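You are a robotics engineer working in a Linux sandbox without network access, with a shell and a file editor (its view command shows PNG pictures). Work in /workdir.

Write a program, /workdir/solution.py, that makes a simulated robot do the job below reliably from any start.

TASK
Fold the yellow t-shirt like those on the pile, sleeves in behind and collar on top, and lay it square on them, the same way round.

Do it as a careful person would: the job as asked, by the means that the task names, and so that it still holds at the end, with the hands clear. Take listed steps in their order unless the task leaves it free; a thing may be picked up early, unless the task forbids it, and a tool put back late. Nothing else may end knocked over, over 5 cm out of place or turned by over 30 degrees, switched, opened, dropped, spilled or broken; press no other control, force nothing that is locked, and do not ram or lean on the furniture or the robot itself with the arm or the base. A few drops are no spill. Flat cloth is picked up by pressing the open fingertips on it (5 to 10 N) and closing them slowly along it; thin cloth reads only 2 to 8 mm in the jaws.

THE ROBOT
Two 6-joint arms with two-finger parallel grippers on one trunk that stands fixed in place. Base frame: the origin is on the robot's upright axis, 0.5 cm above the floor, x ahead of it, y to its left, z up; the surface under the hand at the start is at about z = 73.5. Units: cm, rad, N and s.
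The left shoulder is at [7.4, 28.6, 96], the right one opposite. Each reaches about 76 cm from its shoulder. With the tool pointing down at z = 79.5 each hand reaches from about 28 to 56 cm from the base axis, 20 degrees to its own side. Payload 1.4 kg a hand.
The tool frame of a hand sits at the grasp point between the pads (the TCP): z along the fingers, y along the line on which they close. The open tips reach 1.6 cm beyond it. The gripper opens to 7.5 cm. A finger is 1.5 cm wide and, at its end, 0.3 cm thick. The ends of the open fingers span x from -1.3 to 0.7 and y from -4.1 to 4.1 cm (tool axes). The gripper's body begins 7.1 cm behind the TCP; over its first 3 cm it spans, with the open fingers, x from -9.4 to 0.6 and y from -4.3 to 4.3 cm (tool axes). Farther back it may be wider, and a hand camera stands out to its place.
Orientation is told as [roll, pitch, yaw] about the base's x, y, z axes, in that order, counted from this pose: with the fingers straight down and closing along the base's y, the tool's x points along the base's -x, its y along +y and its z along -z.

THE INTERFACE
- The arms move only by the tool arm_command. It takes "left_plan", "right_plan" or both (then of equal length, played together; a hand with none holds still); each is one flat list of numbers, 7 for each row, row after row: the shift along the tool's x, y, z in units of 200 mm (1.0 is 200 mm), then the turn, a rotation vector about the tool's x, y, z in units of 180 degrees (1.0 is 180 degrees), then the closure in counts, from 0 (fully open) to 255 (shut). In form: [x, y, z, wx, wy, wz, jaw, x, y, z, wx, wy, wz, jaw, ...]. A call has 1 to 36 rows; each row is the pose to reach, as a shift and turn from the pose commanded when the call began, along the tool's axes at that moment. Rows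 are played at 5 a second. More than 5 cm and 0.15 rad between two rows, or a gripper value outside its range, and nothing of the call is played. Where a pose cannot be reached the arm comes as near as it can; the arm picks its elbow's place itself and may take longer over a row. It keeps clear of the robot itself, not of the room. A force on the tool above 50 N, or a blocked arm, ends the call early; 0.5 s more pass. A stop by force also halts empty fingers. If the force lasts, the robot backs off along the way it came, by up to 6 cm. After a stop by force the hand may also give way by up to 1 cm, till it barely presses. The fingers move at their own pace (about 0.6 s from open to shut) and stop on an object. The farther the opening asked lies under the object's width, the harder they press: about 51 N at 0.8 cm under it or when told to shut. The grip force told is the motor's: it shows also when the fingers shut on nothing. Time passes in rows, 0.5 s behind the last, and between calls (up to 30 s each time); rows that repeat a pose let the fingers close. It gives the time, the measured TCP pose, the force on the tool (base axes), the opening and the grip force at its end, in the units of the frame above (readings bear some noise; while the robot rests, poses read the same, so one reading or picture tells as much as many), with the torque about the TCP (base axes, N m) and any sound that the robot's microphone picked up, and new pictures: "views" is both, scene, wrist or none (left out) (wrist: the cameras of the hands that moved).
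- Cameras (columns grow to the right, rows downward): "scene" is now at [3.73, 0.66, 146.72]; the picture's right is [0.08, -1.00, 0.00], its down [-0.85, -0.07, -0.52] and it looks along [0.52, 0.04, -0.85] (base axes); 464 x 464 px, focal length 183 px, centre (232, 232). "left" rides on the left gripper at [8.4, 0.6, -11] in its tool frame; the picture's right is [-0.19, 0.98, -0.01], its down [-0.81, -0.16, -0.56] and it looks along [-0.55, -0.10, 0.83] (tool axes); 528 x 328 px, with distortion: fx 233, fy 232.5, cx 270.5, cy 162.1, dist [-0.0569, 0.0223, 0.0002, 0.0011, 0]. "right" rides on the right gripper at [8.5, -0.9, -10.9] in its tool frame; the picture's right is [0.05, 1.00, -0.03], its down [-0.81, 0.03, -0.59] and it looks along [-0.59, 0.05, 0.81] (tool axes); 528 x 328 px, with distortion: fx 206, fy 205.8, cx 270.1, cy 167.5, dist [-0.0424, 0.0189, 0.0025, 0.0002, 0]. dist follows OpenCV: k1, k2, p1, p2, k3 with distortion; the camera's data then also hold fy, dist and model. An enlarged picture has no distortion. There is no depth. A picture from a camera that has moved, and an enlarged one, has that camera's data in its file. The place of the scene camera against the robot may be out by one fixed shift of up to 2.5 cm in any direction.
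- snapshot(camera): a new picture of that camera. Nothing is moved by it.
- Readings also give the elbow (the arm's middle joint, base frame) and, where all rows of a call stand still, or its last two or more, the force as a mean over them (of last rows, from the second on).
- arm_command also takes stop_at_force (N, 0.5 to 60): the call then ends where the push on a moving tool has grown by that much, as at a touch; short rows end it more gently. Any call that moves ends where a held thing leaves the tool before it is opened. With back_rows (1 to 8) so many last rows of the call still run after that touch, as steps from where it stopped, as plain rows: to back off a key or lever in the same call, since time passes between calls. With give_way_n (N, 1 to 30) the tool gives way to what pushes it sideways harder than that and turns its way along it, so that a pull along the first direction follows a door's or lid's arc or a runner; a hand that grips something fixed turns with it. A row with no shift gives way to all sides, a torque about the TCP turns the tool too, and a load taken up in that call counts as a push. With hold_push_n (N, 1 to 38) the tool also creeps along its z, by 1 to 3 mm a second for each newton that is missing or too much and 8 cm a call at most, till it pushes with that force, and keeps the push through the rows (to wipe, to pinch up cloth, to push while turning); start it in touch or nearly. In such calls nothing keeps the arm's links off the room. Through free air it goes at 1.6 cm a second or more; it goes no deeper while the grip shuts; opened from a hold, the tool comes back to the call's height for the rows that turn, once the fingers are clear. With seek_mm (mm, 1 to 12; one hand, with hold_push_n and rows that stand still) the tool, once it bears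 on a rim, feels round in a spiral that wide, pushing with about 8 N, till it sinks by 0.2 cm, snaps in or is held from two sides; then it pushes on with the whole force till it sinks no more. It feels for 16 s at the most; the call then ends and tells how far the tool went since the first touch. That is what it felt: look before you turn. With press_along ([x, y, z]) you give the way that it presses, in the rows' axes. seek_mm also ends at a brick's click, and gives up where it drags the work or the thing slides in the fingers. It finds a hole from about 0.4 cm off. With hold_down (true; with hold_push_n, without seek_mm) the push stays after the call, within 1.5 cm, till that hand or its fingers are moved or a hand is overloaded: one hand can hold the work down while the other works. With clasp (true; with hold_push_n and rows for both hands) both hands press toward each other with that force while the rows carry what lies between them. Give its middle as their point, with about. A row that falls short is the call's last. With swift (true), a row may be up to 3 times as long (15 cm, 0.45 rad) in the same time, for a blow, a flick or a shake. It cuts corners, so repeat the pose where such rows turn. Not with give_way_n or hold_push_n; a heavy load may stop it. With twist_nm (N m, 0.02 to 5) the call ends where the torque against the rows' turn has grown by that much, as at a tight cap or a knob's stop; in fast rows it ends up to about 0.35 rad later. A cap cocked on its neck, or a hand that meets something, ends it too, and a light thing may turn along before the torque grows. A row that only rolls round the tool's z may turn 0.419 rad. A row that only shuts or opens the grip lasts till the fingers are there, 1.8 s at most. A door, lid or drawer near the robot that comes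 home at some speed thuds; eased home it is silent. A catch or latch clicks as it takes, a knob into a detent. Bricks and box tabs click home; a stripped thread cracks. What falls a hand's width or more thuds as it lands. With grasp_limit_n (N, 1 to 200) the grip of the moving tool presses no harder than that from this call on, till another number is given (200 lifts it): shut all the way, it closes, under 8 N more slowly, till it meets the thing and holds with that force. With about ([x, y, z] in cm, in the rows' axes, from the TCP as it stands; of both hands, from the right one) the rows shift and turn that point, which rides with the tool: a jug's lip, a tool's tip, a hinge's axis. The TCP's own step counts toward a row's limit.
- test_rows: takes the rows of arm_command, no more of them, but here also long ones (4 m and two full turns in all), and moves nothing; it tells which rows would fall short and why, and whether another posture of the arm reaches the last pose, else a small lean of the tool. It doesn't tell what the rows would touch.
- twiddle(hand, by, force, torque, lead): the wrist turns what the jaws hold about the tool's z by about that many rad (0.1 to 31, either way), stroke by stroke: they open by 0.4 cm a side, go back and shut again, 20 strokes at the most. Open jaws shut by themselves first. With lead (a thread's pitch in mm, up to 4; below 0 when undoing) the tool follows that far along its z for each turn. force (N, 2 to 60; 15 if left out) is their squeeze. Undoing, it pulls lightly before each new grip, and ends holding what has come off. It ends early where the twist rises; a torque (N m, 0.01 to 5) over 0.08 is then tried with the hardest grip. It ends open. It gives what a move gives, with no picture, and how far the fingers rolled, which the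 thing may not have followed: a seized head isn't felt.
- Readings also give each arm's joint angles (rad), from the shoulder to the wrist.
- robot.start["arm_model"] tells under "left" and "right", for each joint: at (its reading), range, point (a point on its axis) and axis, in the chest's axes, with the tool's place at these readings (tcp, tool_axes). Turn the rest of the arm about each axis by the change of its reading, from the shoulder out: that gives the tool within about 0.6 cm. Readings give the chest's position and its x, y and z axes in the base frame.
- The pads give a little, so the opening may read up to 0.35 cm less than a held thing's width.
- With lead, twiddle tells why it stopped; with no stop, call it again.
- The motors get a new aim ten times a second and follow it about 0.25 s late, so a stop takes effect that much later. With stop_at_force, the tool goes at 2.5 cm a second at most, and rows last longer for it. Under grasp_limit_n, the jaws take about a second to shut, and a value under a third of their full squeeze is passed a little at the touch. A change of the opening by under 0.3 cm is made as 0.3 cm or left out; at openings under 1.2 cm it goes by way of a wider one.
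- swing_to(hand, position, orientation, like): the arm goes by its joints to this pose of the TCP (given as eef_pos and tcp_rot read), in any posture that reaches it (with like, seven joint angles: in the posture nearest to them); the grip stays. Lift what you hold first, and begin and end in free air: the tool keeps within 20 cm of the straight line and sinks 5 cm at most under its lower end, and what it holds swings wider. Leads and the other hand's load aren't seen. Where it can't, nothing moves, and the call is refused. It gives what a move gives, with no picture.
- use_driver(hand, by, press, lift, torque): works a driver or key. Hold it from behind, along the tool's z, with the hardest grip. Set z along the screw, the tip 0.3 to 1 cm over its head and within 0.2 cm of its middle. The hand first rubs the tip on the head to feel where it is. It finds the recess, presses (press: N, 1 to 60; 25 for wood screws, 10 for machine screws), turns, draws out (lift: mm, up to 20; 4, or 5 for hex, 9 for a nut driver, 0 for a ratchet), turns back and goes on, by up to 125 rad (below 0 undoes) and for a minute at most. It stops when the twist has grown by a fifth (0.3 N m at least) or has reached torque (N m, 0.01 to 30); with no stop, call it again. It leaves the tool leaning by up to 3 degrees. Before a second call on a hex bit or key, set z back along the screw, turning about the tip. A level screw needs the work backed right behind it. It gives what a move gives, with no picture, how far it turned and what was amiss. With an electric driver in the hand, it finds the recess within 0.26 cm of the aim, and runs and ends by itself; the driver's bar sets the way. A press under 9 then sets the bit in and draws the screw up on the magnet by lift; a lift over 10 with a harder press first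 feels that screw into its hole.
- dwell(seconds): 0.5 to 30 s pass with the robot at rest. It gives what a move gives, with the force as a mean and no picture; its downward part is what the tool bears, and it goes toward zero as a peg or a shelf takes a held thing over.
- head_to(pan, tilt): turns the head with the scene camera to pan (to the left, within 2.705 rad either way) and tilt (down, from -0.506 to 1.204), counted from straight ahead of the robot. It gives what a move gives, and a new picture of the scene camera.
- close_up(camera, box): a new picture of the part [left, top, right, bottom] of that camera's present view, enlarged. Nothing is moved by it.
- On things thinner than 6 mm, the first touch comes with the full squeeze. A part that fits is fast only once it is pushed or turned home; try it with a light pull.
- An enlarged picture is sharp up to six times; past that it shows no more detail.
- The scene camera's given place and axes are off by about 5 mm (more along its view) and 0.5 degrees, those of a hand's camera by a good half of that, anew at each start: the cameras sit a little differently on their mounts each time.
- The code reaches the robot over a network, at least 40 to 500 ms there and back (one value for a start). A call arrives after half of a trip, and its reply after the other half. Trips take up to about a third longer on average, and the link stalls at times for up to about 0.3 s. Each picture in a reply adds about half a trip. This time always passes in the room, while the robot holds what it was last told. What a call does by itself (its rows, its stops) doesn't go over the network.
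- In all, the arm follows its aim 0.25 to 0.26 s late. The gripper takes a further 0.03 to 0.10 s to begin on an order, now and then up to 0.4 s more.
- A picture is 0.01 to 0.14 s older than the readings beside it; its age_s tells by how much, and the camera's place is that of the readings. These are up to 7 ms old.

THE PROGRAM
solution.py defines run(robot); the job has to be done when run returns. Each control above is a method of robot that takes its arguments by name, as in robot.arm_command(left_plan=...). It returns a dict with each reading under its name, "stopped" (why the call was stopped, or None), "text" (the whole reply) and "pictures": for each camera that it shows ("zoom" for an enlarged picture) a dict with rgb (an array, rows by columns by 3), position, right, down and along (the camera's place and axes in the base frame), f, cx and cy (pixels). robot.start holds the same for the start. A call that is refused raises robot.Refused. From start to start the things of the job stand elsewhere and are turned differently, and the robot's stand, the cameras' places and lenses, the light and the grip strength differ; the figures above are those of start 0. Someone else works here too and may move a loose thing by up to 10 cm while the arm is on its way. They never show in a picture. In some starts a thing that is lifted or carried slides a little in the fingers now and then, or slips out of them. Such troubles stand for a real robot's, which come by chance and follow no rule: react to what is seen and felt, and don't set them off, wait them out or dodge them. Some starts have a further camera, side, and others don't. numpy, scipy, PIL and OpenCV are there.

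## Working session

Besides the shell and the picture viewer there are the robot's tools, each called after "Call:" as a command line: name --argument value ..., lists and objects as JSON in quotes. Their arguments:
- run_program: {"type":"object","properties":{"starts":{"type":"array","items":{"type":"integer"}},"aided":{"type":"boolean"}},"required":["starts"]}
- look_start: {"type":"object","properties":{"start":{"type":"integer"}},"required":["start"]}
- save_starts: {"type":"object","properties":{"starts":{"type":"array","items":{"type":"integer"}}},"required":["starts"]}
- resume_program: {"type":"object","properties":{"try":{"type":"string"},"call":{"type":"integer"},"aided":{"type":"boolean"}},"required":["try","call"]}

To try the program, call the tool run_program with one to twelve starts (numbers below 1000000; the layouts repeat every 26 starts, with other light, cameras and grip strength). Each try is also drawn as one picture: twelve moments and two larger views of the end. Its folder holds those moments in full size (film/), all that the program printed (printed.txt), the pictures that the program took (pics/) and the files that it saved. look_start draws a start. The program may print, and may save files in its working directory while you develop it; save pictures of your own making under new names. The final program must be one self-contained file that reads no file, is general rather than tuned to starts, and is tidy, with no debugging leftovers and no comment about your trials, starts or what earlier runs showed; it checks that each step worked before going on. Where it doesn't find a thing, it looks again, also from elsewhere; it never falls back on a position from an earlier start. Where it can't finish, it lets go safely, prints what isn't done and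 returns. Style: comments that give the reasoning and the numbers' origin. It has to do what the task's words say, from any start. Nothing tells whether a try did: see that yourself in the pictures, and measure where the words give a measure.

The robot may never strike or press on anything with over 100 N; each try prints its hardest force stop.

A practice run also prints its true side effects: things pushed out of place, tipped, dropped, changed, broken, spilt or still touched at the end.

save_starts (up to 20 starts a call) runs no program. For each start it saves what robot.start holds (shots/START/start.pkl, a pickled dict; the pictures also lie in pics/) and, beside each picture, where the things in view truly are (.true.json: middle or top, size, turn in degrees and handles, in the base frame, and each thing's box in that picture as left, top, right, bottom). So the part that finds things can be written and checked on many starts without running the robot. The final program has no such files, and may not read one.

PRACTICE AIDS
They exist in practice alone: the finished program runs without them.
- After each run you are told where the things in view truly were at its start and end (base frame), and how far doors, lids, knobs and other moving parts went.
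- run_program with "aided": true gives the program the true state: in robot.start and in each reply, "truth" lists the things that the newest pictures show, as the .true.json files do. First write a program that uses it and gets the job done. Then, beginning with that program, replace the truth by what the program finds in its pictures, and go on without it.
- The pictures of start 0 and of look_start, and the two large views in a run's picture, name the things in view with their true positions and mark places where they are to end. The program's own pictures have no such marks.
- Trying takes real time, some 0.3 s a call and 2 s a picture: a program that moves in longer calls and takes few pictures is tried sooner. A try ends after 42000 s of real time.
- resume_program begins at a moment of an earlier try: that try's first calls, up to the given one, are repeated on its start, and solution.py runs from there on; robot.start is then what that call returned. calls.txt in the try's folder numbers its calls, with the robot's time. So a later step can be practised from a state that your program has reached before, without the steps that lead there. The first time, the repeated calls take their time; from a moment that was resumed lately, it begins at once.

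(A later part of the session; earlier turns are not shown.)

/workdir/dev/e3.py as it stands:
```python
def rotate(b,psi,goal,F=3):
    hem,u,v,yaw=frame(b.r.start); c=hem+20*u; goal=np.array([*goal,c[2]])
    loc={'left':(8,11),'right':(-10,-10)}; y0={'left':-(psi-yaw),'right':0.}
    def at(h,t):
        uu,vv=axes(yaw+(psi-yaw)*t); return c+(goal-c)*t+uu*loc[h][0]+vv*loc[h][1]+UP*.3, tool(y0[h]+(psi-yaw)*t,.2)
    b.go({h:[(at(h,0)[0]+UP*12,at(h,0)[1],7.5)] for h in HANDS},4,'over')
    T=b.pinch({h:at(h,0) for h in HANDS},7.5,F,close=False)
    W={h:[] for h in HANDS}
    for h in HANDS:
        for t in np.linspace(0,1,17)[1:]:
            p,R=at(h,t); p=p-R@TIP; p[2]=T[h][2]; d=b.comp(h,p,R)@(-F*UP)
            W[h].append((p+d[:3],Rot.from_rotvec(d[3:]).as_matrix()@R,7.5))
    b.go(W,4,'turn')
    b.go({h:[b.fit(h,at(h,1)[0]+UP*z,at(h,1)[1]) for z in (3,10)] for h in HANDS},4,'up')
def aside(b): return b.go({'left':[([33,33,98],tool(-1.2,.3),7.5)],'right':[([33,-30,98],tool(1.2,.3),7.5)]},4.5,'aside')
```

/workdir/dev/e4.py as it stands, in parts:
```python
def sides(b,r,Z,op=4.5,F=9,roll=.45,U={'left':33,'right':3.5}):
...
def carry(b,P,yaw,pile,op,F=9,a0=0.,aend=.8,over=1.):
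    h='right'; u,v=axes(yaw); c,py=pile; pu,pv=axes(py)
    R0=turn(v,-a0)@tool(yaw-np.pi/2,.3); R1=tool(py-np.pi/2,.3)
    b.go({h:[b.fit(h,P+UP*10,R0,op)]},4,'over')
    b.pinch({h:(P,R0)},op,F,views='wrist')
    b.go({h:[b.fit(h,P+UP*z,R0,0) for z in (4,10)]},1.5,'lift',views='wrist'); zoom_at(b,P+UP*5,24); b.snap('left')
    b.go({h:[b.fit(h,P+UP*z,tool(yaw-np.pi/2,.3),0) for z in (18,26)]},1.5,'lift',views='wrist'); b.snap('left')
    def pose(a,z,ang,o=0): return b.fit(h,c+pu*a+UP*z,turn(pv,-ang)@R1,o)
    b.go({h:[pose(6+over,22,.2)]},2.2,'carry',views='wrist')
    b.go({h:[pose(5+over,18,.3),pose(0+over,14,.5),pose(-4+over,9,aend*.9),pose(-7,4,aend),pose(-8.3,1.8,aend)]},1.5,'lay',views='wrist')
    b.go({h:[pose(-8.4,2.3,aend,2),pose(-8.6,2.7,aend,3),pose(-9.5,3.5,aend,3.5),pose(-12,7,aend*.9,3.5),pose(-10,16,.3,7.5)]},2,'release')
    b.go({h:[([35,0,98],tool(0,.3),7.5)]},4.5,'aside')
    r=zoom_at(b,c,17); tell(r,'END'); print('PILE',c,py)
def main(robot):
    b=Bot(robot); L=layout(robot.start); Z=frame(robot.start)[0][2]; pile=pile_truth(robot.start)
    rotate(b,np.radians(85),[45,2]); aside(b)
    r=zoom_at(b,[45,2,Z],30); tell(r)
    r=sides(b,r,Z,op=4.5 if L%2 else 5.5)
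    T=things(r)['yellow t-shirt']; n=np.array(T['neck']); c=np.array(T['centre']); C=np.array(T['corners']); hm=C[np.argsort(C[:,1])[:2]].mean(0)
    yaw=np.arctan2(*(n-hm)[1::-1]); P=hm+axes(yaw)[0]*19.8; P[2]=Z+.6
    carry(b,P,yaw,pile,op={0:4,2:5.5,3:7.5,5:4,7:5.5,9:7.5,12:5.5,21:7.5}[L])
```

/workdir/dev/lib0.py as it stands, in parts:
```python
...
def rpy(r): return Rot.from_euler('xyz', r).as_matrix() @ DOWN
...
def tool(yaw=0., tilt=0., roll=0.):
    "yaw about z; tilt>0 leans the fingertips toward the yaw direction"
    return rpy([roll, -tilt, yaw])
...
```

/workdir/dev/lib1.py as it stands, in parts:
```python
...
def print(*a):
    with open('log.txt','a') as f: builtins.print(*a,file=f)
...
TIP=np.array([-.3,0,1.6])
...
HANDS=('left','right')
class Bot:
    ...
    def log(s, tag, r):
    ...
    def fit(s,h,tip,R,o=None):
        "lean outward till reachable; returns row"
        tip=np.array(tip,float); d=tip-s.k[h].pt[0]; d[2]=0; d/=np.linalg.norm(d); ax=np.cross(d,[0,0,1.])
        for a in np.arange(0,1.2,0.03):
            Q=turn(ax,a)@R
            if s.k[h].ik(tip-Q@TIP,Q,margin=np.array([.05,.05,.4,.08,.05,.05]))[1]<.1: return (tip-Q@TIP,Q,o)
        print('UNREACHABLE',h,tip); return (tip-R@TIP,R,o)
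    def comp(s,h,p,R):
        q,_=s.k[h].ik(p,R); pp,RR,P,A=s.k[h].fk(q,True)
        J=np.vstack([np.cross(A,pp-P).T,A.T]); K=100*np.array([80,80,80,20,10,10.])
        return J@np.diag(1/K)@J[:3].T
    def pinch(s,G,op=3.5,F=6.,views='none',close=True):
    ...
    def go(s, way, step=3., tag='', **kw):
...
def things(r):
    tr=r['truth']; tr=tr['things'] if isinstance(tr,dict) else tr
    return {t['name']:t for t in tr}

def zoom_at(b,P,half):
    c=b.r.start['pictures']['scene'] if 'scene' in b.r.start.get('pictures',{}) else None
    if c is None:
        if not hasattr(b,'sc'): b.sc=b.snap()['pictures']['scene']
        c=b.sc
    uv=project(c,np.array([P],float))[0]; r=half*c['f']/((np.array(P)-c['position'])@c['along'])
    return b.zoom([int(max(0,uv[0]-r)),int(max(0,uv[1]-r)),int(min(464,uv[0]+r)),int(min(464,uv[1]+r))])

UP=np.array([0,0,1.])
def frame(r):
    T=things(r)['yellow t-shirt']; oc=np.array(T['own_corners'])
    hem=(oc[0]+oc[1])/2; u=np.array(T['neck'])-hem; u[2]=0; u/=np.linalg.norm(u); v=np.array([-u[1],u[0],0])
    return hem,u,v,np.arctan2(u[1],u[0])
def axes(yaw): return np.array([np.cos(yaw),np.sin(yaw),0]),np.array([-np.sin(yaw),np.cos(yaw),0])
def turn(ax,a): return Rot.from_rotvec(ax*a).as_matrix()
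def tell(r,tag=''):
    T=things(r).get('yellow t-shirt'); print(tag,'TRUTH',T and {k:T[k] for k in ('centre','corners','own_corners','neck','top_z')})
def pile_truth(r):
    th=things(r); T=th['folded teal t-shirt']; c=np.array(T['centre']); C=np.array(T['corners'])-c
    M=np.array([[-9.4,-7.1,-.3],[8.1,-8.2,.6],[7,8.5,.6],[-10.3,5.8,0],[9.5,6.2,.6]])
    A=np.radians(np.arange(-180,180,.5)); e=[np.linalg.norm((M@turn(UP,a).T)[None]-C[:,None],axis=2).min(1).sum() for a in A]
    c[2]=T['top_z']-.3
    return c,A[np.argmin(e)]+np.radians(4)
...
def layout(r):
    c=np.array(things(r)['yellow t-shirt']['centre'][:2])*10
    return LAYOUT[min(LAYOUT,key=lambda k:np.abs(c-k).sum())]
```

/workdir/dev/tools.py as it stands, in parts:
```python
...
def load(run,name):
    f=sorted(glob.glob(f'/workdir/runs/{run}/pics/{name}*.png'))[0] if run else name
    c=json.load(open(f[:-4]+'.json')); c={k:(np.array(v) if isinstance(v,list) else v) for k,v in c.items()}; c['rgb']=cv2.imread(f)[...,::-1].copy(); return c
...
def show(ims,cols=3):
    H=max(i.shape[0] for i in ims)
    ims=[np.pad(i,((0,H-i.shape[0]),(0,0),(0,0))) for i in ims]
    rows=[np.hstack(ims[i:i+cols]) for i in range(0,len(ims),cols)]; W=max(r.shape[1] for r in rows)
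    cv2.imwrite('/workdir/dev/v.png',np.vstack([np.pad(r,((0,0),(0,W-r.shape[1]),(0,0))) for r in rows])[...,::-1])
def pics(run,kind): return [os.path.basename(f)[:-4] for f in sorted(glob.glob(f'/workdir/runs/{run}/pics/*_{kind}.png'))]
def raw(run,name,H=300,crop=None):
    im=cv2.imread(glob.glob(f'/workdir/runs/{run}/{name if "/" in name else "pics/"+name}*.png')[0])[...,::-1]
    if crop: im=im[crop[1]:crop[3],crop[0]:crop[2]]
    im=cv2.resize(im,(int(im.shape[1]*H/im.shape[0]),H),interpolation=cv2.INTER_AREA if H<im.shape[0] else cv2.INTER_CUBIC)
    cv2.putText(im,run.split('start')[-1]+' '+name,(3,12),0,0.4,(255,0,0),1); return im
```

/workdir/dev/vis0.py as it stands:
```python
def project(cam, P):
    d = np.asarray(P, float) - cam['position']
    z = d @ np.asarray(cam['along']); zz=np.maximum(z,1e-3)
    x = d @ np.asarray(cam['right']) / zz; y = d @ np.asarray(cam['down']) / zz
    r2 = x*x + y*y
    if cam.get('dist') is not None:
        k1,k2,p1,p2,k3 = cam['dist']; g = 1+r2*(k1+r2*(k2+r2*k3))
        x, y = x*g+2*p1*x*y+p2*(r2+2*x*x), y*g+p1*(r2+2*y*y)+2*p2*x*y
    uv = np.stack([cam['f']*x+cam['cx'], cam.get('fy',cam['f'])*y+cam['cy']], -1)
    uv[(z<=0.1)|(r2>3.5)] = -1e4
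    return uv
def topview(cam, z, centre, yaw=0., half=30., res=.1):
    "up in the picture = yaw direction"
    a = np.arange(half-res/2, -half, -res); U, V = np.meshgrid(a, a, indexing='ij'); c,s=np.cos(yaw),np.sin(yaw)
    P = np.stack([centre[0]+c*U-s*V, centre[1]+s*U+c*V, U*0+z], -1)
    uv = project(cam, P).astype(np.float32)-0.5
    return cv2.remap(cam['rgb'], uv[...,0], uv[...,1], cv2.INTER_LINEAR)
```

View /workdir/dev/v.png

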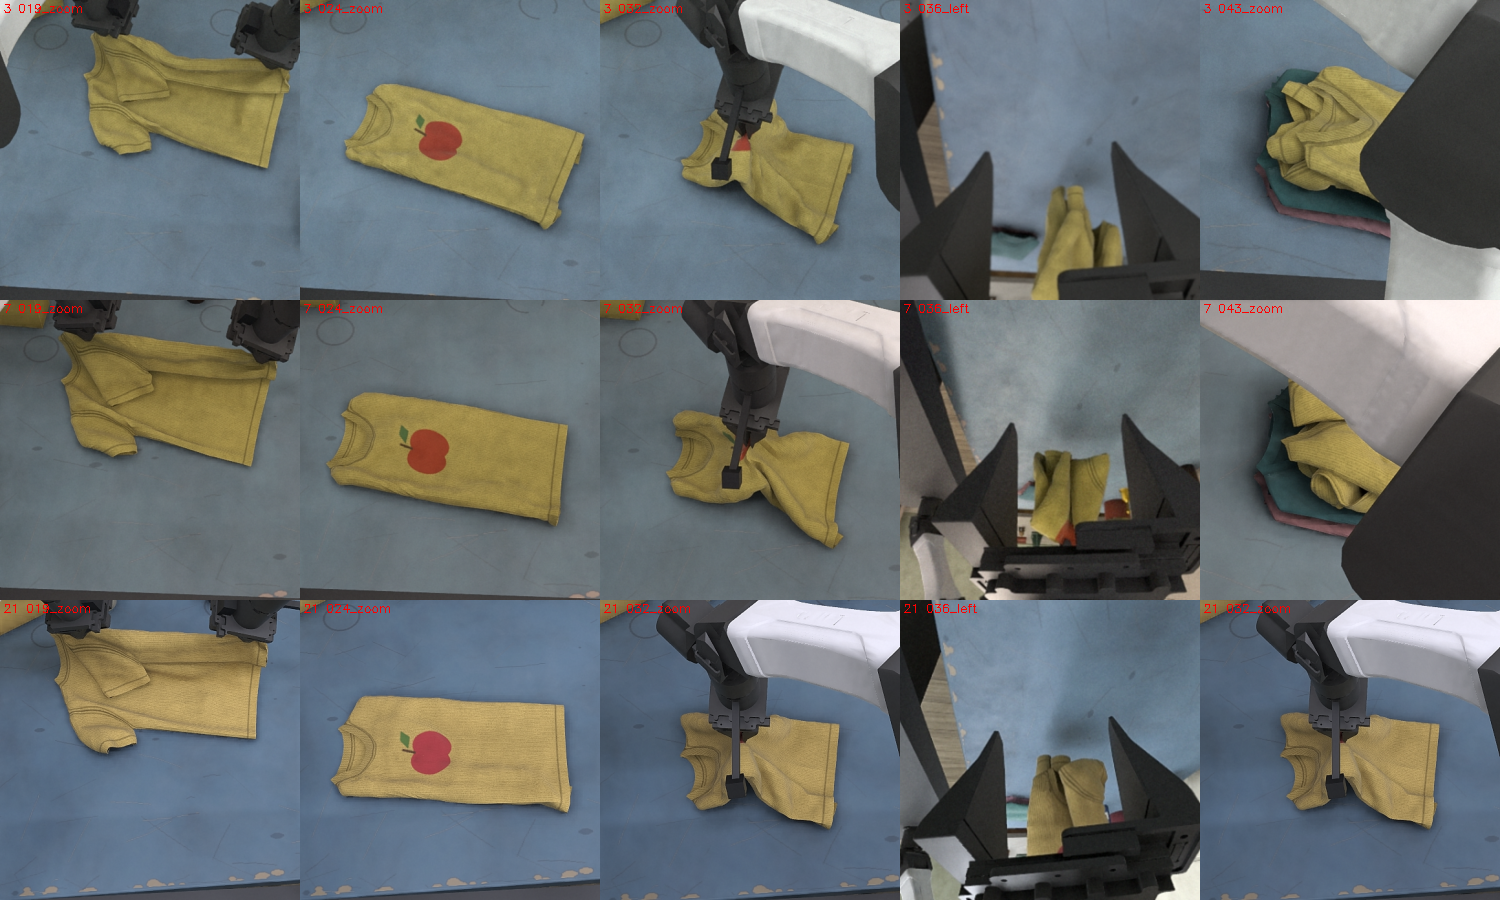

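```bash
cd /workdir; cat > dev/e5.py <<'E'
def slide(b,c0,yaw0,c1,yaw1,loc,y0,F=3,op=7.5,tilt=.2,z=.3):
    c1=np.array([*c1[:2],c0[2]]); H=list(loc)
    def at(h,t):
        uu,vv=axes(yaw0+(yaw1-yaw0)*t); p=c0+(c1-c0)*t+uu*loc[h][0]+vv*loc[h][1]+UP*z
        return p, b.fit(h,p+UP*3,tool(y0[h]+(yaw1-yaw0)*t,tilt))[1]
    b.go({h:[b.fit(h,at(h,0)[0]+UP*10,at(h,0)[1],op)] for h in H},4,'over')
    T=b.pinch({h:at(h,0) for h in H},op,F,close=False)
    W={h:[] for h in H}
    for h in H:
        dz=(T[h]+at(h,0)[1]@TIP-at(h,0)[0])[2]
        for t in np.linspace(0,1,17)[1:]:
            p,R=at(h,t); p=p-R@TIP+UP*dz; d=b.comp(h,p,R)@(-F*UP)
            W[h].append((p+d[:3],Rot.from_rotvec(d[3:]).as_matrix()@R,op))
    b.go(W,2,'slide',views='wrist')
    b.go({h:[b.fit(h,at(h,1)[0]+UP*z,at(h,1)[1]) for z in (3,10)] for h in H},4,'up')
def strip_frame(r,Z):
    T=things(r)['yellow t-shirt']; n=np.array(T['neck']); C=np.array(T['corners']); hm=C[np.argsort(-np.linalg.norm(C-n,axis=1))[:2]].mean(0)
    yaw=np.arctan2(*(n-hm)[1::-1]); P=n-axes(yaw)[0]*18.8; P[2]=Z; return P,yaw
def cross(b,P,yaw,goal,gyaw,w=6.3,op=5,aend=.5):
    u,v=axes(yaw); sg={'left':1,'right':-1}
    def pose(h,c,y,a,z,ang=0,o=0,dw=0):
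        uu,vv=axes(y); return b.fit(h,c+uu*a+vv*sg[h]*(w+dw)+UP*z,turn(vv,-ang)@tool(y-sg[h]*np.pi/2,.55),o)
    b.go({h:[pose(h,P,yaw,0,10,o=op)] for h in HANDS},4,'over')
    b.pinch({h:(P+v*sg[h]*w+UP*.6,pose(h,P,yaw,0,0)[1]) for h in HANDS},op,9,views='wrist')
    b.go({h:[pose(h,P,yaw,0,z) for z in (4,10)] for h in HANDS},1.5,'lift',views='wrist'); zoom_at(b,P+UP*5,24)
    b.go({h:[pose(h,P,yaw,0,25),pose(h,goal,gyaw,8,22,.2)] for h in HANDS},1.5,'lift',views='wrist')
    b.go({h:[pose(h,goal,gyaw,*q) for q in [(7,18,.3),(2,14,.4),(-3,9,aend),(-7,4,aend),(-8.3,2.2,aend)]] for h in HANDS},1.5,'lay',views='wrist')
    b.go({h:[pose(h,goal,gyaw,*q) for q in [(-8.4,2.5,aend,2),(-8.6,2.7,aend,3),(-9.5,4,aend,3.5,1),(-10,10,aend,3.5,4)]] for h in HANDS},2,'release')
    aside(b); r=zoom_at(b,goal,17); tell(r,'BUNDLE'); return r
def main(robot):
    b=Bot(robot); L=layout(robot.start); hem,u,v,yaw=frame(robot.start); Z=hem[2]; pile=pile_truth(robot.start)
    if L in (1,12,22):
        c,py=pile; F={1:3,12:6,22:3}[L]; dy={1:0,12:-.8,22:-.8}[L]
        slide(b,c,py,c+[3,8,0],py+dy,{'right':(0,0)},{'right':0.},F=F,z=0)
        r=b.go({'right':[([40,-70,100],tool(-.8,.5),None)]},4,'aside',views='scene'); zoom_at(b,c,20)
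        builtins.print(pile,pile_truth(r)); return
    psi=np.radians(85)
    slide(b,hem+20*u,yaw,[45,2],psi,{'left':(7,11),'right':(-10,-10)},{'left':-.8,'right':-.4}); aside(b)
    r=zoom_at(b,[45,2,Z],30); tell(r)
    r=sides(b,r,Z,op=5,U={'left':33,'right':2.5})
    P,yaw=strip_frame(r,Z)
    slide(b,P,yaw,[43,4],.3,{'left':(10,2),'right':(-11,-2)},{'left':.2,'right':.9},z=.6); aside(b)
    r=zoom_at(b,[43,4,Z],26); tell(r); P,yaw=strip_frame(r,Z)
    G=np.array([46,0,Z]); cross(b,P,yaw,G,.3,op={3:5,7:6.5,21:5}[L])
    carry(b,G+axes(.3)[0]*{3:-8,7:-7,21:-8}[L]+UP*.6,.3+np.pi,(pile[0],pile[1]+np.pi),op={3:6,7:7.5,21:6}[L])
E
python3 - <<'E'
s=open('dev/e4.py').read(); s=s[:s.index('def main')]
s=s.replace("    def pose(a,z,ang,o=0): return b.fit(h,c+pu*a+UP*z,turn(pv,-ang)@R1,o)","    zoom_at(b,P+UP*15,22); pu,pv=-pu,-pv; aend=.4\n    def pose(a,z,ang,o=0): return b.fit(h,c+pu*a+UP*z,turn(pv,-ang)@R1,o)").replace("R1=tool(py-np.pi/2,.3)","R1=R0; c=P-u*8-UP*.6; pu,pv=u,v").replace("[35,0,98]","[33,-30,98]")
open('dev/e4b.py','w').write(s)
E
cat dev/lib0.py dev/vis0.py dev/lib1.py dev/e3.py dev/e4b.py dev/e5.py > solution.py
```

```text
(no output)
```

Call:
run_program --starts '[1,12,22,3,7,21]' --aided true

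```text
start 1: the program ran to its end; ended at 16 s after 7 calls; force stops 0; side effects: tee pile was pushed out of place; picture: runs/009_start1/film.png
truly, at the start (base frame, cm): yellow t-shirt middle [45.6, -3.5, 73.3], its own corners (two of the hem, then the upper outer ends) [[27.1, 13.9, 73.3], [23.5, -16.0, 73.3], [52.9, -27.6, 73.4], [58.4, 18.1, 73.4]], the middle of its top edge [63.5, -5.7, 73.3], 100% lying open; folded teal t-shirt middle [36.0, -47.8, 76.0]; folded pink t-shirt middle [35.7, -47.0, 74.0]
truly, at the end (base frame, cm): yellow t-shirt middle [45.6, -3.5, 73.3], its own corners (two of the hem, then the upper outer ends) [[27.1, 13.9, 73.3], [23.5, -16.0, 73.3], [52.9, -27.6, 73.4], [58.4, 18.1, 73.4]], the middle of its top edge [63.5, -5.7, 73.3], 100% lying open; folded teal t-shirt middle [37.6, -41.4, 75.9]; folded pink t-shirt middle [37.2, -40.9, 74.0]; round canister middle [73.5, -60.8, 78.1], turned -124.0 degrees
(array([ 36. , -47.8,  76.7]), np.float64(-0.45378560551852565)) (array([ 37.6, -41.4,  76.8]), np.float64(-0.47123889803846897))

start 12: the program ran to its end; ended at 13 s after 7 calls; force stops 0; side effects: tee pile was pushed out of place; picture: runs/009_start12/film.png
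truly, at the start (base frame, cm): yellow t-shirt middle [44.1, -6.3, 74.3], its own corners (two of the hem, then the upper outer ends) [[26.1, 11.7, 74.2], [21.6, -18.1, 74.3], [50.6, -30.6, 74.3], [57.6, 15.0, 74.3]], the middle of its top edge [61.9, -9.0, 74.2], 100% lying open; folded teal t-shirt middle [33.4, -44.9, 76.9]; folded pink t-shirt middle [32.7, -45.3, 75.0]; descaler canister middle [47.1, 37.6, 80.0], turned 19.0 degrees
truly, at the end (base frame, cm): yellow t-shirt middle [44.1, -6.3, 74.3], its own corners (two of the hem, then the upper outer ends) [[26.1, 11.7, 74.2], [21.6, -18.1, 74.3], [50.6, -30.6, 74.3], [57.6, 15.0, 74.3]], the middle of its top edge [61.9, -9.0, 74.2], 100% lying open; descaler canister middle [47.1, 37.6, 80.0], turned 19.0 degrees; round canister middle [72.3, -63.6, 79.0], turned -40.0 degrees; folded teal t-shirt middle [34.7, -37.4, 76.8]; folded pink t-shirt middle [33.8, -37.4, 74.9]
(array([ 33.4, -44.9,  77.7]), np.float64(1.1606439525762293)) (array([ 34.7, -37.4,  77.8]), np.float64(0.4799655442984406))

start 22: the program ran to its end; ended at 17 s after 7 calls; force stops 0; side effects: tee pile was pushed out of place; picture: runs/009_start22/film.png
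truly, at the start (base frame, cm): yellow t-shirt middle [46.9, 1.9, 74.2], its own corners (two of the hem, then the upper outer ends) [[26.0, 16.3, 74.1], [26.9, -13.8, 74.2], [57.8, -20.8, 74.3], [56.3, 25.2, 74.3]], the middle of its top edge [64.9, 2.5, 74.1], 100% lying open; folded teal t-shirt middle [36.8, -42.0, 76.9]; folded pink t-shirt middle [36.0, -42.0, 74.9]
truly, at the end (base frame, cm): yellow t-shirt middle [46.9, 1.9, 74.2], its own corners (two of the hem, then the upper outer ends) [[26.0, 16.3, 74.1], [26.9, -13.8, 74.2], [57.8, -20.8, 74.3], [56.3, 25.2, 74.3]], the middle of its top edge [64.9, 2.5, 74.1], 100% lying open; folded teal t-shirt middle [37.7, -35.4, 76.7]; folded pink t-shirt middle [36.8, -35.4, 74.9]
(array([ 36.8, -42. ,  77.6]), np.float64(0.8028514559173916)) (array([ 37.7, -35.4,  77.7]), np.float64(0.2007128639793479))

start 3: the program ran to its end; ended at 116 s after 51 calls; force stops 0; side effects: tee pile was pushed out of place; picture: runs/009_start3/film.png
truly, at the start (base frame, cm): yellow t-shirt middle [46.9, 0.1, 74.3], its own corners (two of the hem, then the upper outer ends) [[25.7, 14.1, 74.2], [27.3, -16.0, 74.3], [58.2, -22.3, 74.4], [55.8, 23.6, 74.4]], the middle of its top edge [64.9, 1.1, 74.2], 100% lying open; table bell middle [30.4, 43.4, 79.0], turned 31.0 degrees; folded teal t-shirt middle [33.7, -35.5, 77.0]; folded pink t-shirt middle [33.0, -36.0, 75.0]
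truly, at the end (base frame, cm): yellow t-shirt middle [50.5, 2.2, 76.2], its own corners (two of the hem, then the upper outer ends) [[42.8, 10.8, 74.2], [47.0, -3.0, 75.2], [49.1, -7.5, 74.2], [45.9, 6.5, 74.2]], the middle of its top edge [58.8, 8.4, 75.1], 21% lying open; table bell middle [30.4, 43.4, 79.0], turned 31.0 degrees; folded pink t-shirt middle [30.9, -14.4, 74.9]; folded teal t-shirt middle [28.9, -11.4, 76.5]

start 7: the program ran to its end; ended at 134 s after 51 calls; force stops 0; side effects: none; picture: runs/009_start7/film.png
truly, at the start (base frame, cm): yellow t-shirt middle [44.9, 2.2, 74.8], its own corners (two of the hem, then the upper outer ends) [[20.3, 8.4, 74.8], [31.6, -19.5, 74.8], [63.0, -15.4, 74.9], [45.7, 27.3, 74.9]], the middle of its top edge [61.7, 8.9, 74.7], 100% lying open; folded teal t-shirt middle [44.0, -40.1, 77.5]; folded pink t-shirt middle [43.3, -40.6, 75.5]
truly, at the end (base frame, cm): yellow t-shirt middle [42.5, -1.9, 76.6], its own corners (two of the hem, then the upper outer ends) [[52.1, 4.1, 75.1], [50.3, -6.0, 76.0], [44.4, -3.4, 75.4], [47.3, -1.0, 76.8]], the middle of its top edge [51.4, -0.5, 75.4], 26% lying open; folded teal t-shirt middle [44.0, -40.1, 77.5]; tin pail middle [39.1, 51.4, 82.1], turned -142.0 degrees; folded pink t-shirt middle [43.3, -40.6, 75.5]

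start 21: the program ran to its end; ended at 128 s after 51 calls; force stops 0; side effects: none; picture: runs/009_start21/film.png
truly, at the start (base frame, cm): yellow t-shirt middle [43.2, 0.5, 74.1], its own corners (two of the hem, then the upper outer ends) [[21.5, 13.8, 74.0], [24.1, -16.2, 74.1], [55.3, -21.5, 74.2], [51.3, 24.3, 74.2]], the middle of its top edge [61.2, 2.1, 74.0], 100% lying open; folded teal t-shirt middle [38.0, -41.9, 76.8]; folded pink t-shirt middle [37.6, -41.2, 74.8]
truly, at the end (base frame, cm): yellow t-shirt middle [43.5, -1.4, 76.1], its own corners (two of the hem, then the upper outer ends) [[50.1, 8.1, 74.1], [51.8, -3.6, 74.0], [50.1, -7.5, 74.0], [46.7, -0.6, 75.9]], the middle of its top edge [47.2, 1.9, 74.5], 28% lying open; folded teal t-shirt middle [38.0, -41.9, 76.8]; folded pink t-shirt middle [37.6, -41.2, 74.8]; fabric dye box middle [70.5, -42.7, 78.9], turned -136.0 degrees
```

```bash
cd /workdir; for R in runs/009*; do echo $R; grep -E " close |reach,|UNRE|slide" $R/log.txt | cut -c1-330; done
```

```text
runs/009_start1
4 slide [20s t=10.6]  | R (37.9 -39.6 77.5) e(-0.2 -0.4 -0.1) F(-0.1 -0.8 -0.1) o7.5 
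runs/009_start12
4 slide [20s t=9.1]  | R (35.0 -36.3 78.0) e(-0.2 -0.3 0.1) F(-0.7 -0.3 1.0) o7.49 
runs/009_start21
4 slide [53s t=9.2]  | L (33.7 9.9 75.3) e(1.4 -0.0 0.5) F(1.8 0.2 4.0) o7.5 | R (53.1 -9.6 74.6) e(-0.3 0.5 1.3) F(-4.2 -1.0 4.1) o7.5 
11 close [225s t=33.8]  | L (36.9 17.5 74.1) e(1.6 -0.7 1.5) F(0.7 0.3 10.6) o0.51 | R (34.1 -16.0 74.0) e(1.3 1.0 1.3) F(0.3 -0.4 8.4) o0.26 
22 slide [397s t=60.3]  | L (51.0 9.6 74.9) e(-0.1 0.4 1.0) F(-4.5 2.8 3.6) o7.5 | R (32.1 -1.4 75.2) e(0.6 -0.2 0.6) F(-0.1 -2.9 5.6) o7.5 
29 close [548s t=80.1]  | L (37.5 13.1 73.7) e(2.3 -1.6 2.2) F(-0.3 -0.5 8.9) o0.67 | R (43.9 -3.6 72.7) e(1.1 1.1 3.0) F(-0.9 -0.6 8.1) o0.51 
40 close [708s t=107.9]  | R (37.1 -4.4 73.5) e(2.1 1.3 2.0) F(-0.7 0.6 6.5) o0.5 
runs/009_start22
4 slide [22s t=10.8]  | R (38.9 -33.5 78.4) e(-0.4 -0.2 0.2) F(-3.2 -1.6 1.7) o7.49 
runs/009_start3
4 slide [64s t=9.2]  | L (33.7 9.9 75.8) e(1.9 -0.5 0.7) F(2.1 0.4 4.2) o7.49 | R (53.2 -9.6 74.8) e(-0.1 -0.3 1.2) F(1.6 0.1 1.8) o7.49 
11 close [216s t=30.3]  | L (44.9 18.1 73.9) e(2.0 -0.6 2.1) F(0.7 0.2 5.2) o0.0 | R (32.1 -12.9 74.4) e(1.5 1.3 1.4) F(-0.1 0.3 7.4) o0.32 
22 slide [447s t=57.9]  | L (51.0 9.6 76.2) e(-0.0 -0.5 0.7) F(-5.5 1.5 1.6) o7.49 | R (32.1 -1.5 76.3) e(0.1 -1.9 0.8) F(-0.8 -4.2 5.9) o7.49 
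29 close [525s t=71.0]  | L (37.0 13.4 74.2) e(2.1 -1.2 2.1) F(-0.7 1.3 9.0) o0.0 | R (40.2 -4.3 73.0) e(0.9 1.3 2.7) F(-1.9 -1.2 10.1) o0.0 
40 close [555s t=96.7]  | R (37.1 -4.4 73.8) e(0.6 1.0 2.0) F(-1.2 1.8 8.4) o0.0 
runs/009_start7
4 slide [69s t=9.4]  | L (33.6 10.1 76.1) e(1.2 -0.3 0.5) F(1.0 -0.1 4.0) o7.49 | R (53.0 -9.5 75.5) e(0.1 -0.2 1.2) F(-5.1 -2.0 2.8) o7.49 
11 close [204s t=29.7]  | L (37.2 17.2 74.9) e(2.1 -1.0 1.6) F(1.1 -0.5 8.3) o0.43 | R (32.3 -16.0 75.2) e(1.8 1.1 1.3) F(0.1 0.0 8.5) o0.47 
22 slide [387s t=57.4]  | L (51.0 9.6 75.7) e(0.1 0.4 1.2) F(-6.1 2.3 3.0) o7.49 | R (32.1 -1.5 76.2) e(0.5 -0.2 0.7) F(0.4 -1.0 3.7) o7.5 
29 close [543s t=78.0]  | L (37.8 12.5 74.4) e(2.9 -1.6 2.3) F(0.5 0.8 7.2) o0.72 | R (44.4 -4.1 73.5) e(2.0 1.7 3.0) F(-0.3 -0.6 7.1) o0.64 
40 close [825s t=112.4]  | R (38.1 -4.1 74.8) e(2.3 1.6 2.3) F(-0.2 0.1 7.3) o0.82 
```

```bash
cd /workdir/dev; python3 - <<'E'
from tools import *
ims=[]
for s in (7,21):
    r=f'009_start{s}'; z=pics(r,'zoom')
    ims+=[raw(r,z[i],260) for i in (3,4,5,6,7,8)]
r='009_start3'; z=pics(r,'zoom'); ims+=[raw(r,z[0],260),raw(r,z[2],260)]
ims+=[raw('009_start12',pics('009_start12','right')[-1],260),raw('009_start12',pics('009_start12','zoom')[-1],260),raw('009_start22',pics('009_start22','zoom')[-1],260)]
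show(ims,6)
E
cat ../runs/009_start12/log.txt
```

```text
1 over [1s t=1.8]  | R (32.8 -44.9 89.2) e(-0.0 -0.1 0.4) F(1.0 -0.1 0.9) o7.49 
2 touch [4s t=4.2]  | R (32.8 -44.9 78.3) e(0.2 -0.3 0.6) F(-0.1 0.5 0.3) o7.49 
3 press [7s t=5.2]  | R (31.9 -44.4 78.0) e(0.7 -0.6 0.5) F(0.4 -1.4 1.2) o7.49 
4 slide [20s t=9.1]  | R (35.0 -36.3 78.0) e(-0.2 -0.3 0.1) F(-0.7 -0.3 1.0) o7.49 
5 up [24s t=10.6]  | R (36.0 -36.5 89.2) e(-0.4 -0.1 -0.6) F(-0.4 -0.7 -1.0) o7.49 
6 aside [27s t=13.1]  | R (40.0 -70.0 100.0) e(0.2 0.0 0.1) F(-4.1 3.6 -2.1) o7.49 
```

View /workdir/dev/v.png

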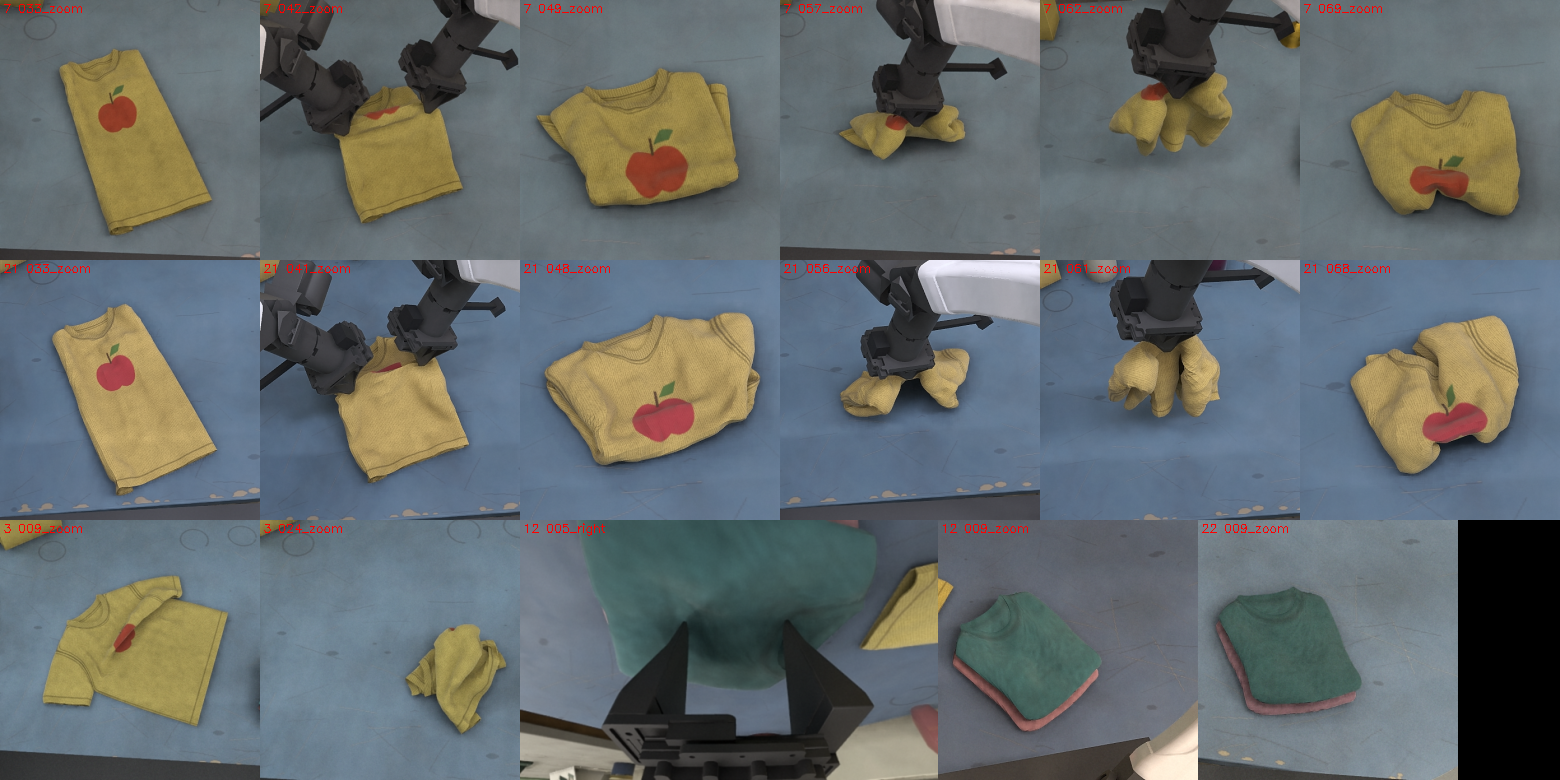

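```bash
cd /workdir
cat > dev/e6.py <<'E'
def main(robot):
    b=Bot(robot); hem,u,v,yaw=frame(robot.start); c=hem+20*u
    home={'left':([25,45,100],tool(0,.3),7.5),'right':([25,-45,100],tool(0,.3),7.5)}
    b.go({h:[home[h]] for h in HANDS},4.5,'aside'); zoom_at(b,c,32)
    for h,sg in (('left',1),('right',-1)):
        for x,y,z,yw,t,ro in [(35,10,100,0,0,0),(42,5,100,0,.2,0),(30,0,104,0,.3,0),(28,0,88,0,.3,0),(35,20,98,-.8,0,0),(40,20,98,-1.57,0,0),(50,20,95,-1.57,.2,0),(33,22,88,-1.57,.3,0),(42,8,100,-1.57,0,0),(48,15,98,-2.1,0,0),(36,-5,95,.6,.1,0),(30,25,105,-.8,.3,0),(35,12,95,0,0,-.4),(35,0,95,0,0,.3),(35,10,100,0,0,0)]:
            try: b.go({h:[b.fit(h,[x,y*sg,z],tool(yw*sg,t,ro*sg),7.5)]},4.5,'view',views='wrist')
            except RuntimeError:
                b.p[h]=np.array(b.last[h+'_eef_pos']); b.R[h]=rpy(b.last[h+'_tcp_rot'])
        b.go({h:[home[h]]},4.5,'aside')
E
cat dev/lib0.py dev/vis0.py dev/lib1.py dev/e6.py > solution.py
```

```text
(no output)
```

Call:
run_program --starts '[0,5,21,7]' --aided true

```text
start 0: the program ran to its end; ended at 77 s after 34 calls; force stops 0; side effects: none; picture: runs/010_start0/film.png
truly, at the start (base frame, cm): yellow t-shirt middle [49.4, -4.1, 73.7], its own corners (two of the hem, then the upper outer ends) [[29.2, 11.4, 73.6], [28.6, -18.7, 73.7], [59.1, -27.3, 73.8], [60.0, 18.7, 73.8]], the middle of its top edge [67.4, -4.4, 73.6], 100% lying open; folded teal t-shirt middle [29.6, -41.2, 76.4]; folded pink t-shirt middle [29.0, -40.7, 74.4]
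truly, at the end (base frame, cm): yellow t-shirt middle [49.4, -4.1, 73.7], its own corners (two of the hem, then the upper outer ends) [[29.2, 11.4, 73.6], [28.6, -18.7, 73.7], [59.1, -27.3, 73.8], [60.0, 18.7, 73.8]], the middle of its top edge [67.4, -4.4, 73.6], 100% lying open; folded teal t-shirt middle [29.6, -41.2, 76.4]; folded pink t-shirt middle [29.0, -40.7, 74.4]; table bell middle [50.6, -66.4, 78.4], turned 57.0 degrees

start 5: the program ran to its end; ended at 81 s after 34 calls; force stops 0; side effects: none; picture: runs/010_start5/film.png
truly, at the start (base frame, cm): yellow t-shirt middle [43.2, 2.6, 74.0], its own corners (two of the hem, then the upper outer ends) [[24.4, 19.8, 74.0], [21.2, -10.1, 74.0], [50.7, -21.4, 74.1], [55.7, 24.4, 74.1]], the middle of its top edge [61.1, 0.6, 74.0], 100% lying open; folded teal t-shirt middle [33.1, -34.7, 76.7]; folded pink t-shirt middle [32.5, -34.2, 74.7]; table bell middle [32.7, 43.9, 78.7], turned -160.0 degrees
truly, at the end (base frame, cm): yellow t-shirt middle [43.2, 2.6, 74.0], its own corners (two of the hem, then the upper outer ends) [[24.4, 19.8, 74.0], [21.2, -10.1, 74.0], [50.7, -21.4, 74.1], [55.7, 24.4, 74.1]], the middle of its top edge [61.1, 0.6, 74.0], 100% lying open; table bell middle [32.7, 43.9, 78.7], turned -160.0 degrees; folded teal t-shirt middle [33.1, -34.7, 76.7]; folded pink t-shirt middle [32.5, -34.2, 74.7]; tin pail middle [60.4, -60.2, 81.3], turned -78.0 degrees

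start 21: the program ran to its end; ended at 68 s after 34 calls; force stops 0; side effects: none; picture: runs/010_start21/film.png
truly, at the start (base frame, cm): yellow t-shirt middle [43.2, 0.5, 74.1], its own corners (two of the hem, then the upper outer ends) [[21.5, 13.8, 74.0], [24.1, -16.2, 74.1], [55.3, -21.5, 74.2], [51.3, 24.3, 74.2]], the middle of its top edge [61.2, 2.1, 74.0], 100% lying open; folded teal t-shirt middle [38.0, -41.9, 76.8]; folded pink t-shirt middle [37.6, -41.2, 74.8]
truly, at the end (base frame, cm): yellow t-shirt middle [43.2, 0.5, 74.1], its own corners (two of the hem, then the upper outer ends) [[21.5, 13.8, 74.0], [24.1, -16.2, 74.1], [55.3, -21.5, 74.2], [51.3, 24.3, 74.2]], the middle of its top edge [61.2, 2.1, 74.0], 100% lying open; folded teal t-shirt middle [38.0, -41.9, 76.8]; folded pink t-shirt middle [37.6, -41.2, 74.8]

start 7: the program ran to its end; ended at 73 s after 34 calls; force stops 0; side effects: none; picture: runs/010_start7/film.png
truly, at the start (base frame, cm): yellow t-shirt middle [44.9, 2.2, 74.8], its own corners (two of the hem, then the upper outer ends) [[20.3, 8.4, 74.8], [31.6, -19.5, 74.8], [63.0, -15.4, 74.9], [45.7, 27.3, 74.9]], the middle of its top edge [61.7, 8.9, 74.7], 100% lying open; folded teal t-shirt middle [44.0, -40.1, 77.5]; folded pink t-shirt middle [43.3, -40.6, 75.5]
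truly, at the end (base frame, cm): yellow t-shirt middle [44.9, 2.2, 74.8], its own corners (two of the hem, then the upper outer ends) [[20.3, 8.4, 74.8], [31.6, -19.5, 74.8], [63.0, -15.4, 74.9], [45.7, 27.3, 74.9]], the middle of its top edge [61.7, 8.9, 74.7], 100% lying open; tin pail middle [39.1, 51.4, 82.1], turned -142.0 degrees; folded teal t-shirt middle [44.0, -40.1, 77.5]; folded pink t-shirt middle [43.3, -40.6, 75.5]
```

```bash
cd /workdir/dev; grep -h -E "reach,|UNRE" ../runs/010*/log.txt | cut -c1-300; python3 - <<'E'
from tools import *
ims=[];M=[]
for s in (0,5,21,7):
    r=f'010_start{s}'; cam=load(r,pics(r,'zoom')[0])
    T=json.load(open(f'../shots/{s}/pics/000_scene.true.json'))['things'][0]; oc=np.array(T['own_corners']); hem=(oc[0]+oc[1])/2; u=np.array(T['neck'])-hem; u[2]=0; u/=np.linalg.norm(u)
    im=topview(cam,hem[2]+.15,hem+20*u,np.arctan2(u[1],u[0]),28,.05)
    f=im.astype(float); y=(np.minimum(f[...,0],f[...,1])-f[...,2])/(f.sum(2)+1)
    m=(cv2.GaussianBlur(y,(0,0),1.5)>0.04).astype(np.uint8); cs,_=cv2.findContours(m,cv2.RETR_EXTERNAL,cv2.CHAIN_APPROX_NONE); c=max(cs,key=cv2.contourArea)
    p=cv2.approxPolyDP(c,7,True)[:,0]; q=np.c_[48-(p[:,1]+.5)*.05,28-(p[:,0]+.5)*.05]
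    print(s,cv2.contourArea(c)*.0025,np.round(q,1).tolist())
E
```

```text
0 1348.13 [[31.7, -22.8], [36.0, -15.7], [40.1, -5.8], [41.5, -3.9], [40.2, -0.3], [40.3, 4.0], [41.4, 6.6], [40.0, 8.3], [37.0, 15.6], [32.3, 24.1], [30.6, 25.5], [22.8, 20.5], [23.5, 16.7], [0.6, 16.3], [0.8, -14.3], [23.9, -14.3], [24.2, -14.7], [23.0, -18.0], [30.9, -22.9]]
5 1334.1875 [[31.4, -23.8], [35.3, -17.5], [39.8, -7.2], [41.3, -5.1], [40.3, -3.2], [40.0, -0.9], [40.2, 2.8], [41.3, 5.2], [40.1, 6.8], [36.8, 14.8], [32.1, 23.4], [30.6, 24.1], [22.9, 19.2], [22.6, 18.6], [23.5, 15.5], [1.0, 15.3], [0.9, -15.2], [23.7, -15.4], [22.7, -19.0], [30.3, -23.9]]
21 1331.85125 [[31.3, 23.9], [30.7, 23.9], [22.8, 19.0], [23.7, 15.4], [0.8, 15.4], [0.5, -15.1], [23.4, -15.5], [22.6, -19.3], [30.3, -24.3], [31.6, -23.3], [36.3, -15.1], [39.8, -6.8], [41.0, -5.5], [39.9, -3.2], [39.9, 2.3], [41.1, 4.9], [39.7, 6.9], [36.0, 15.9]]
7 1332.8625 [[30.5, 24.6], [29.5, 24.8], [21.7, 19.7], [22.6, 16.3], [-0.1, 16.0], [0.0, -14.5], [22.7, -14.6], [21.7, -17.7], [22.0, -18.5], [29.5, -23.2], [31.0, -22.5], [35.7, -14.3], [38.9, -6.2], [40.3, -4.3], [39.0, -0.2], [39.2, 3.7], [40.3, 6.0], [38.8, 8.1], [35.0, 17.2]]
```

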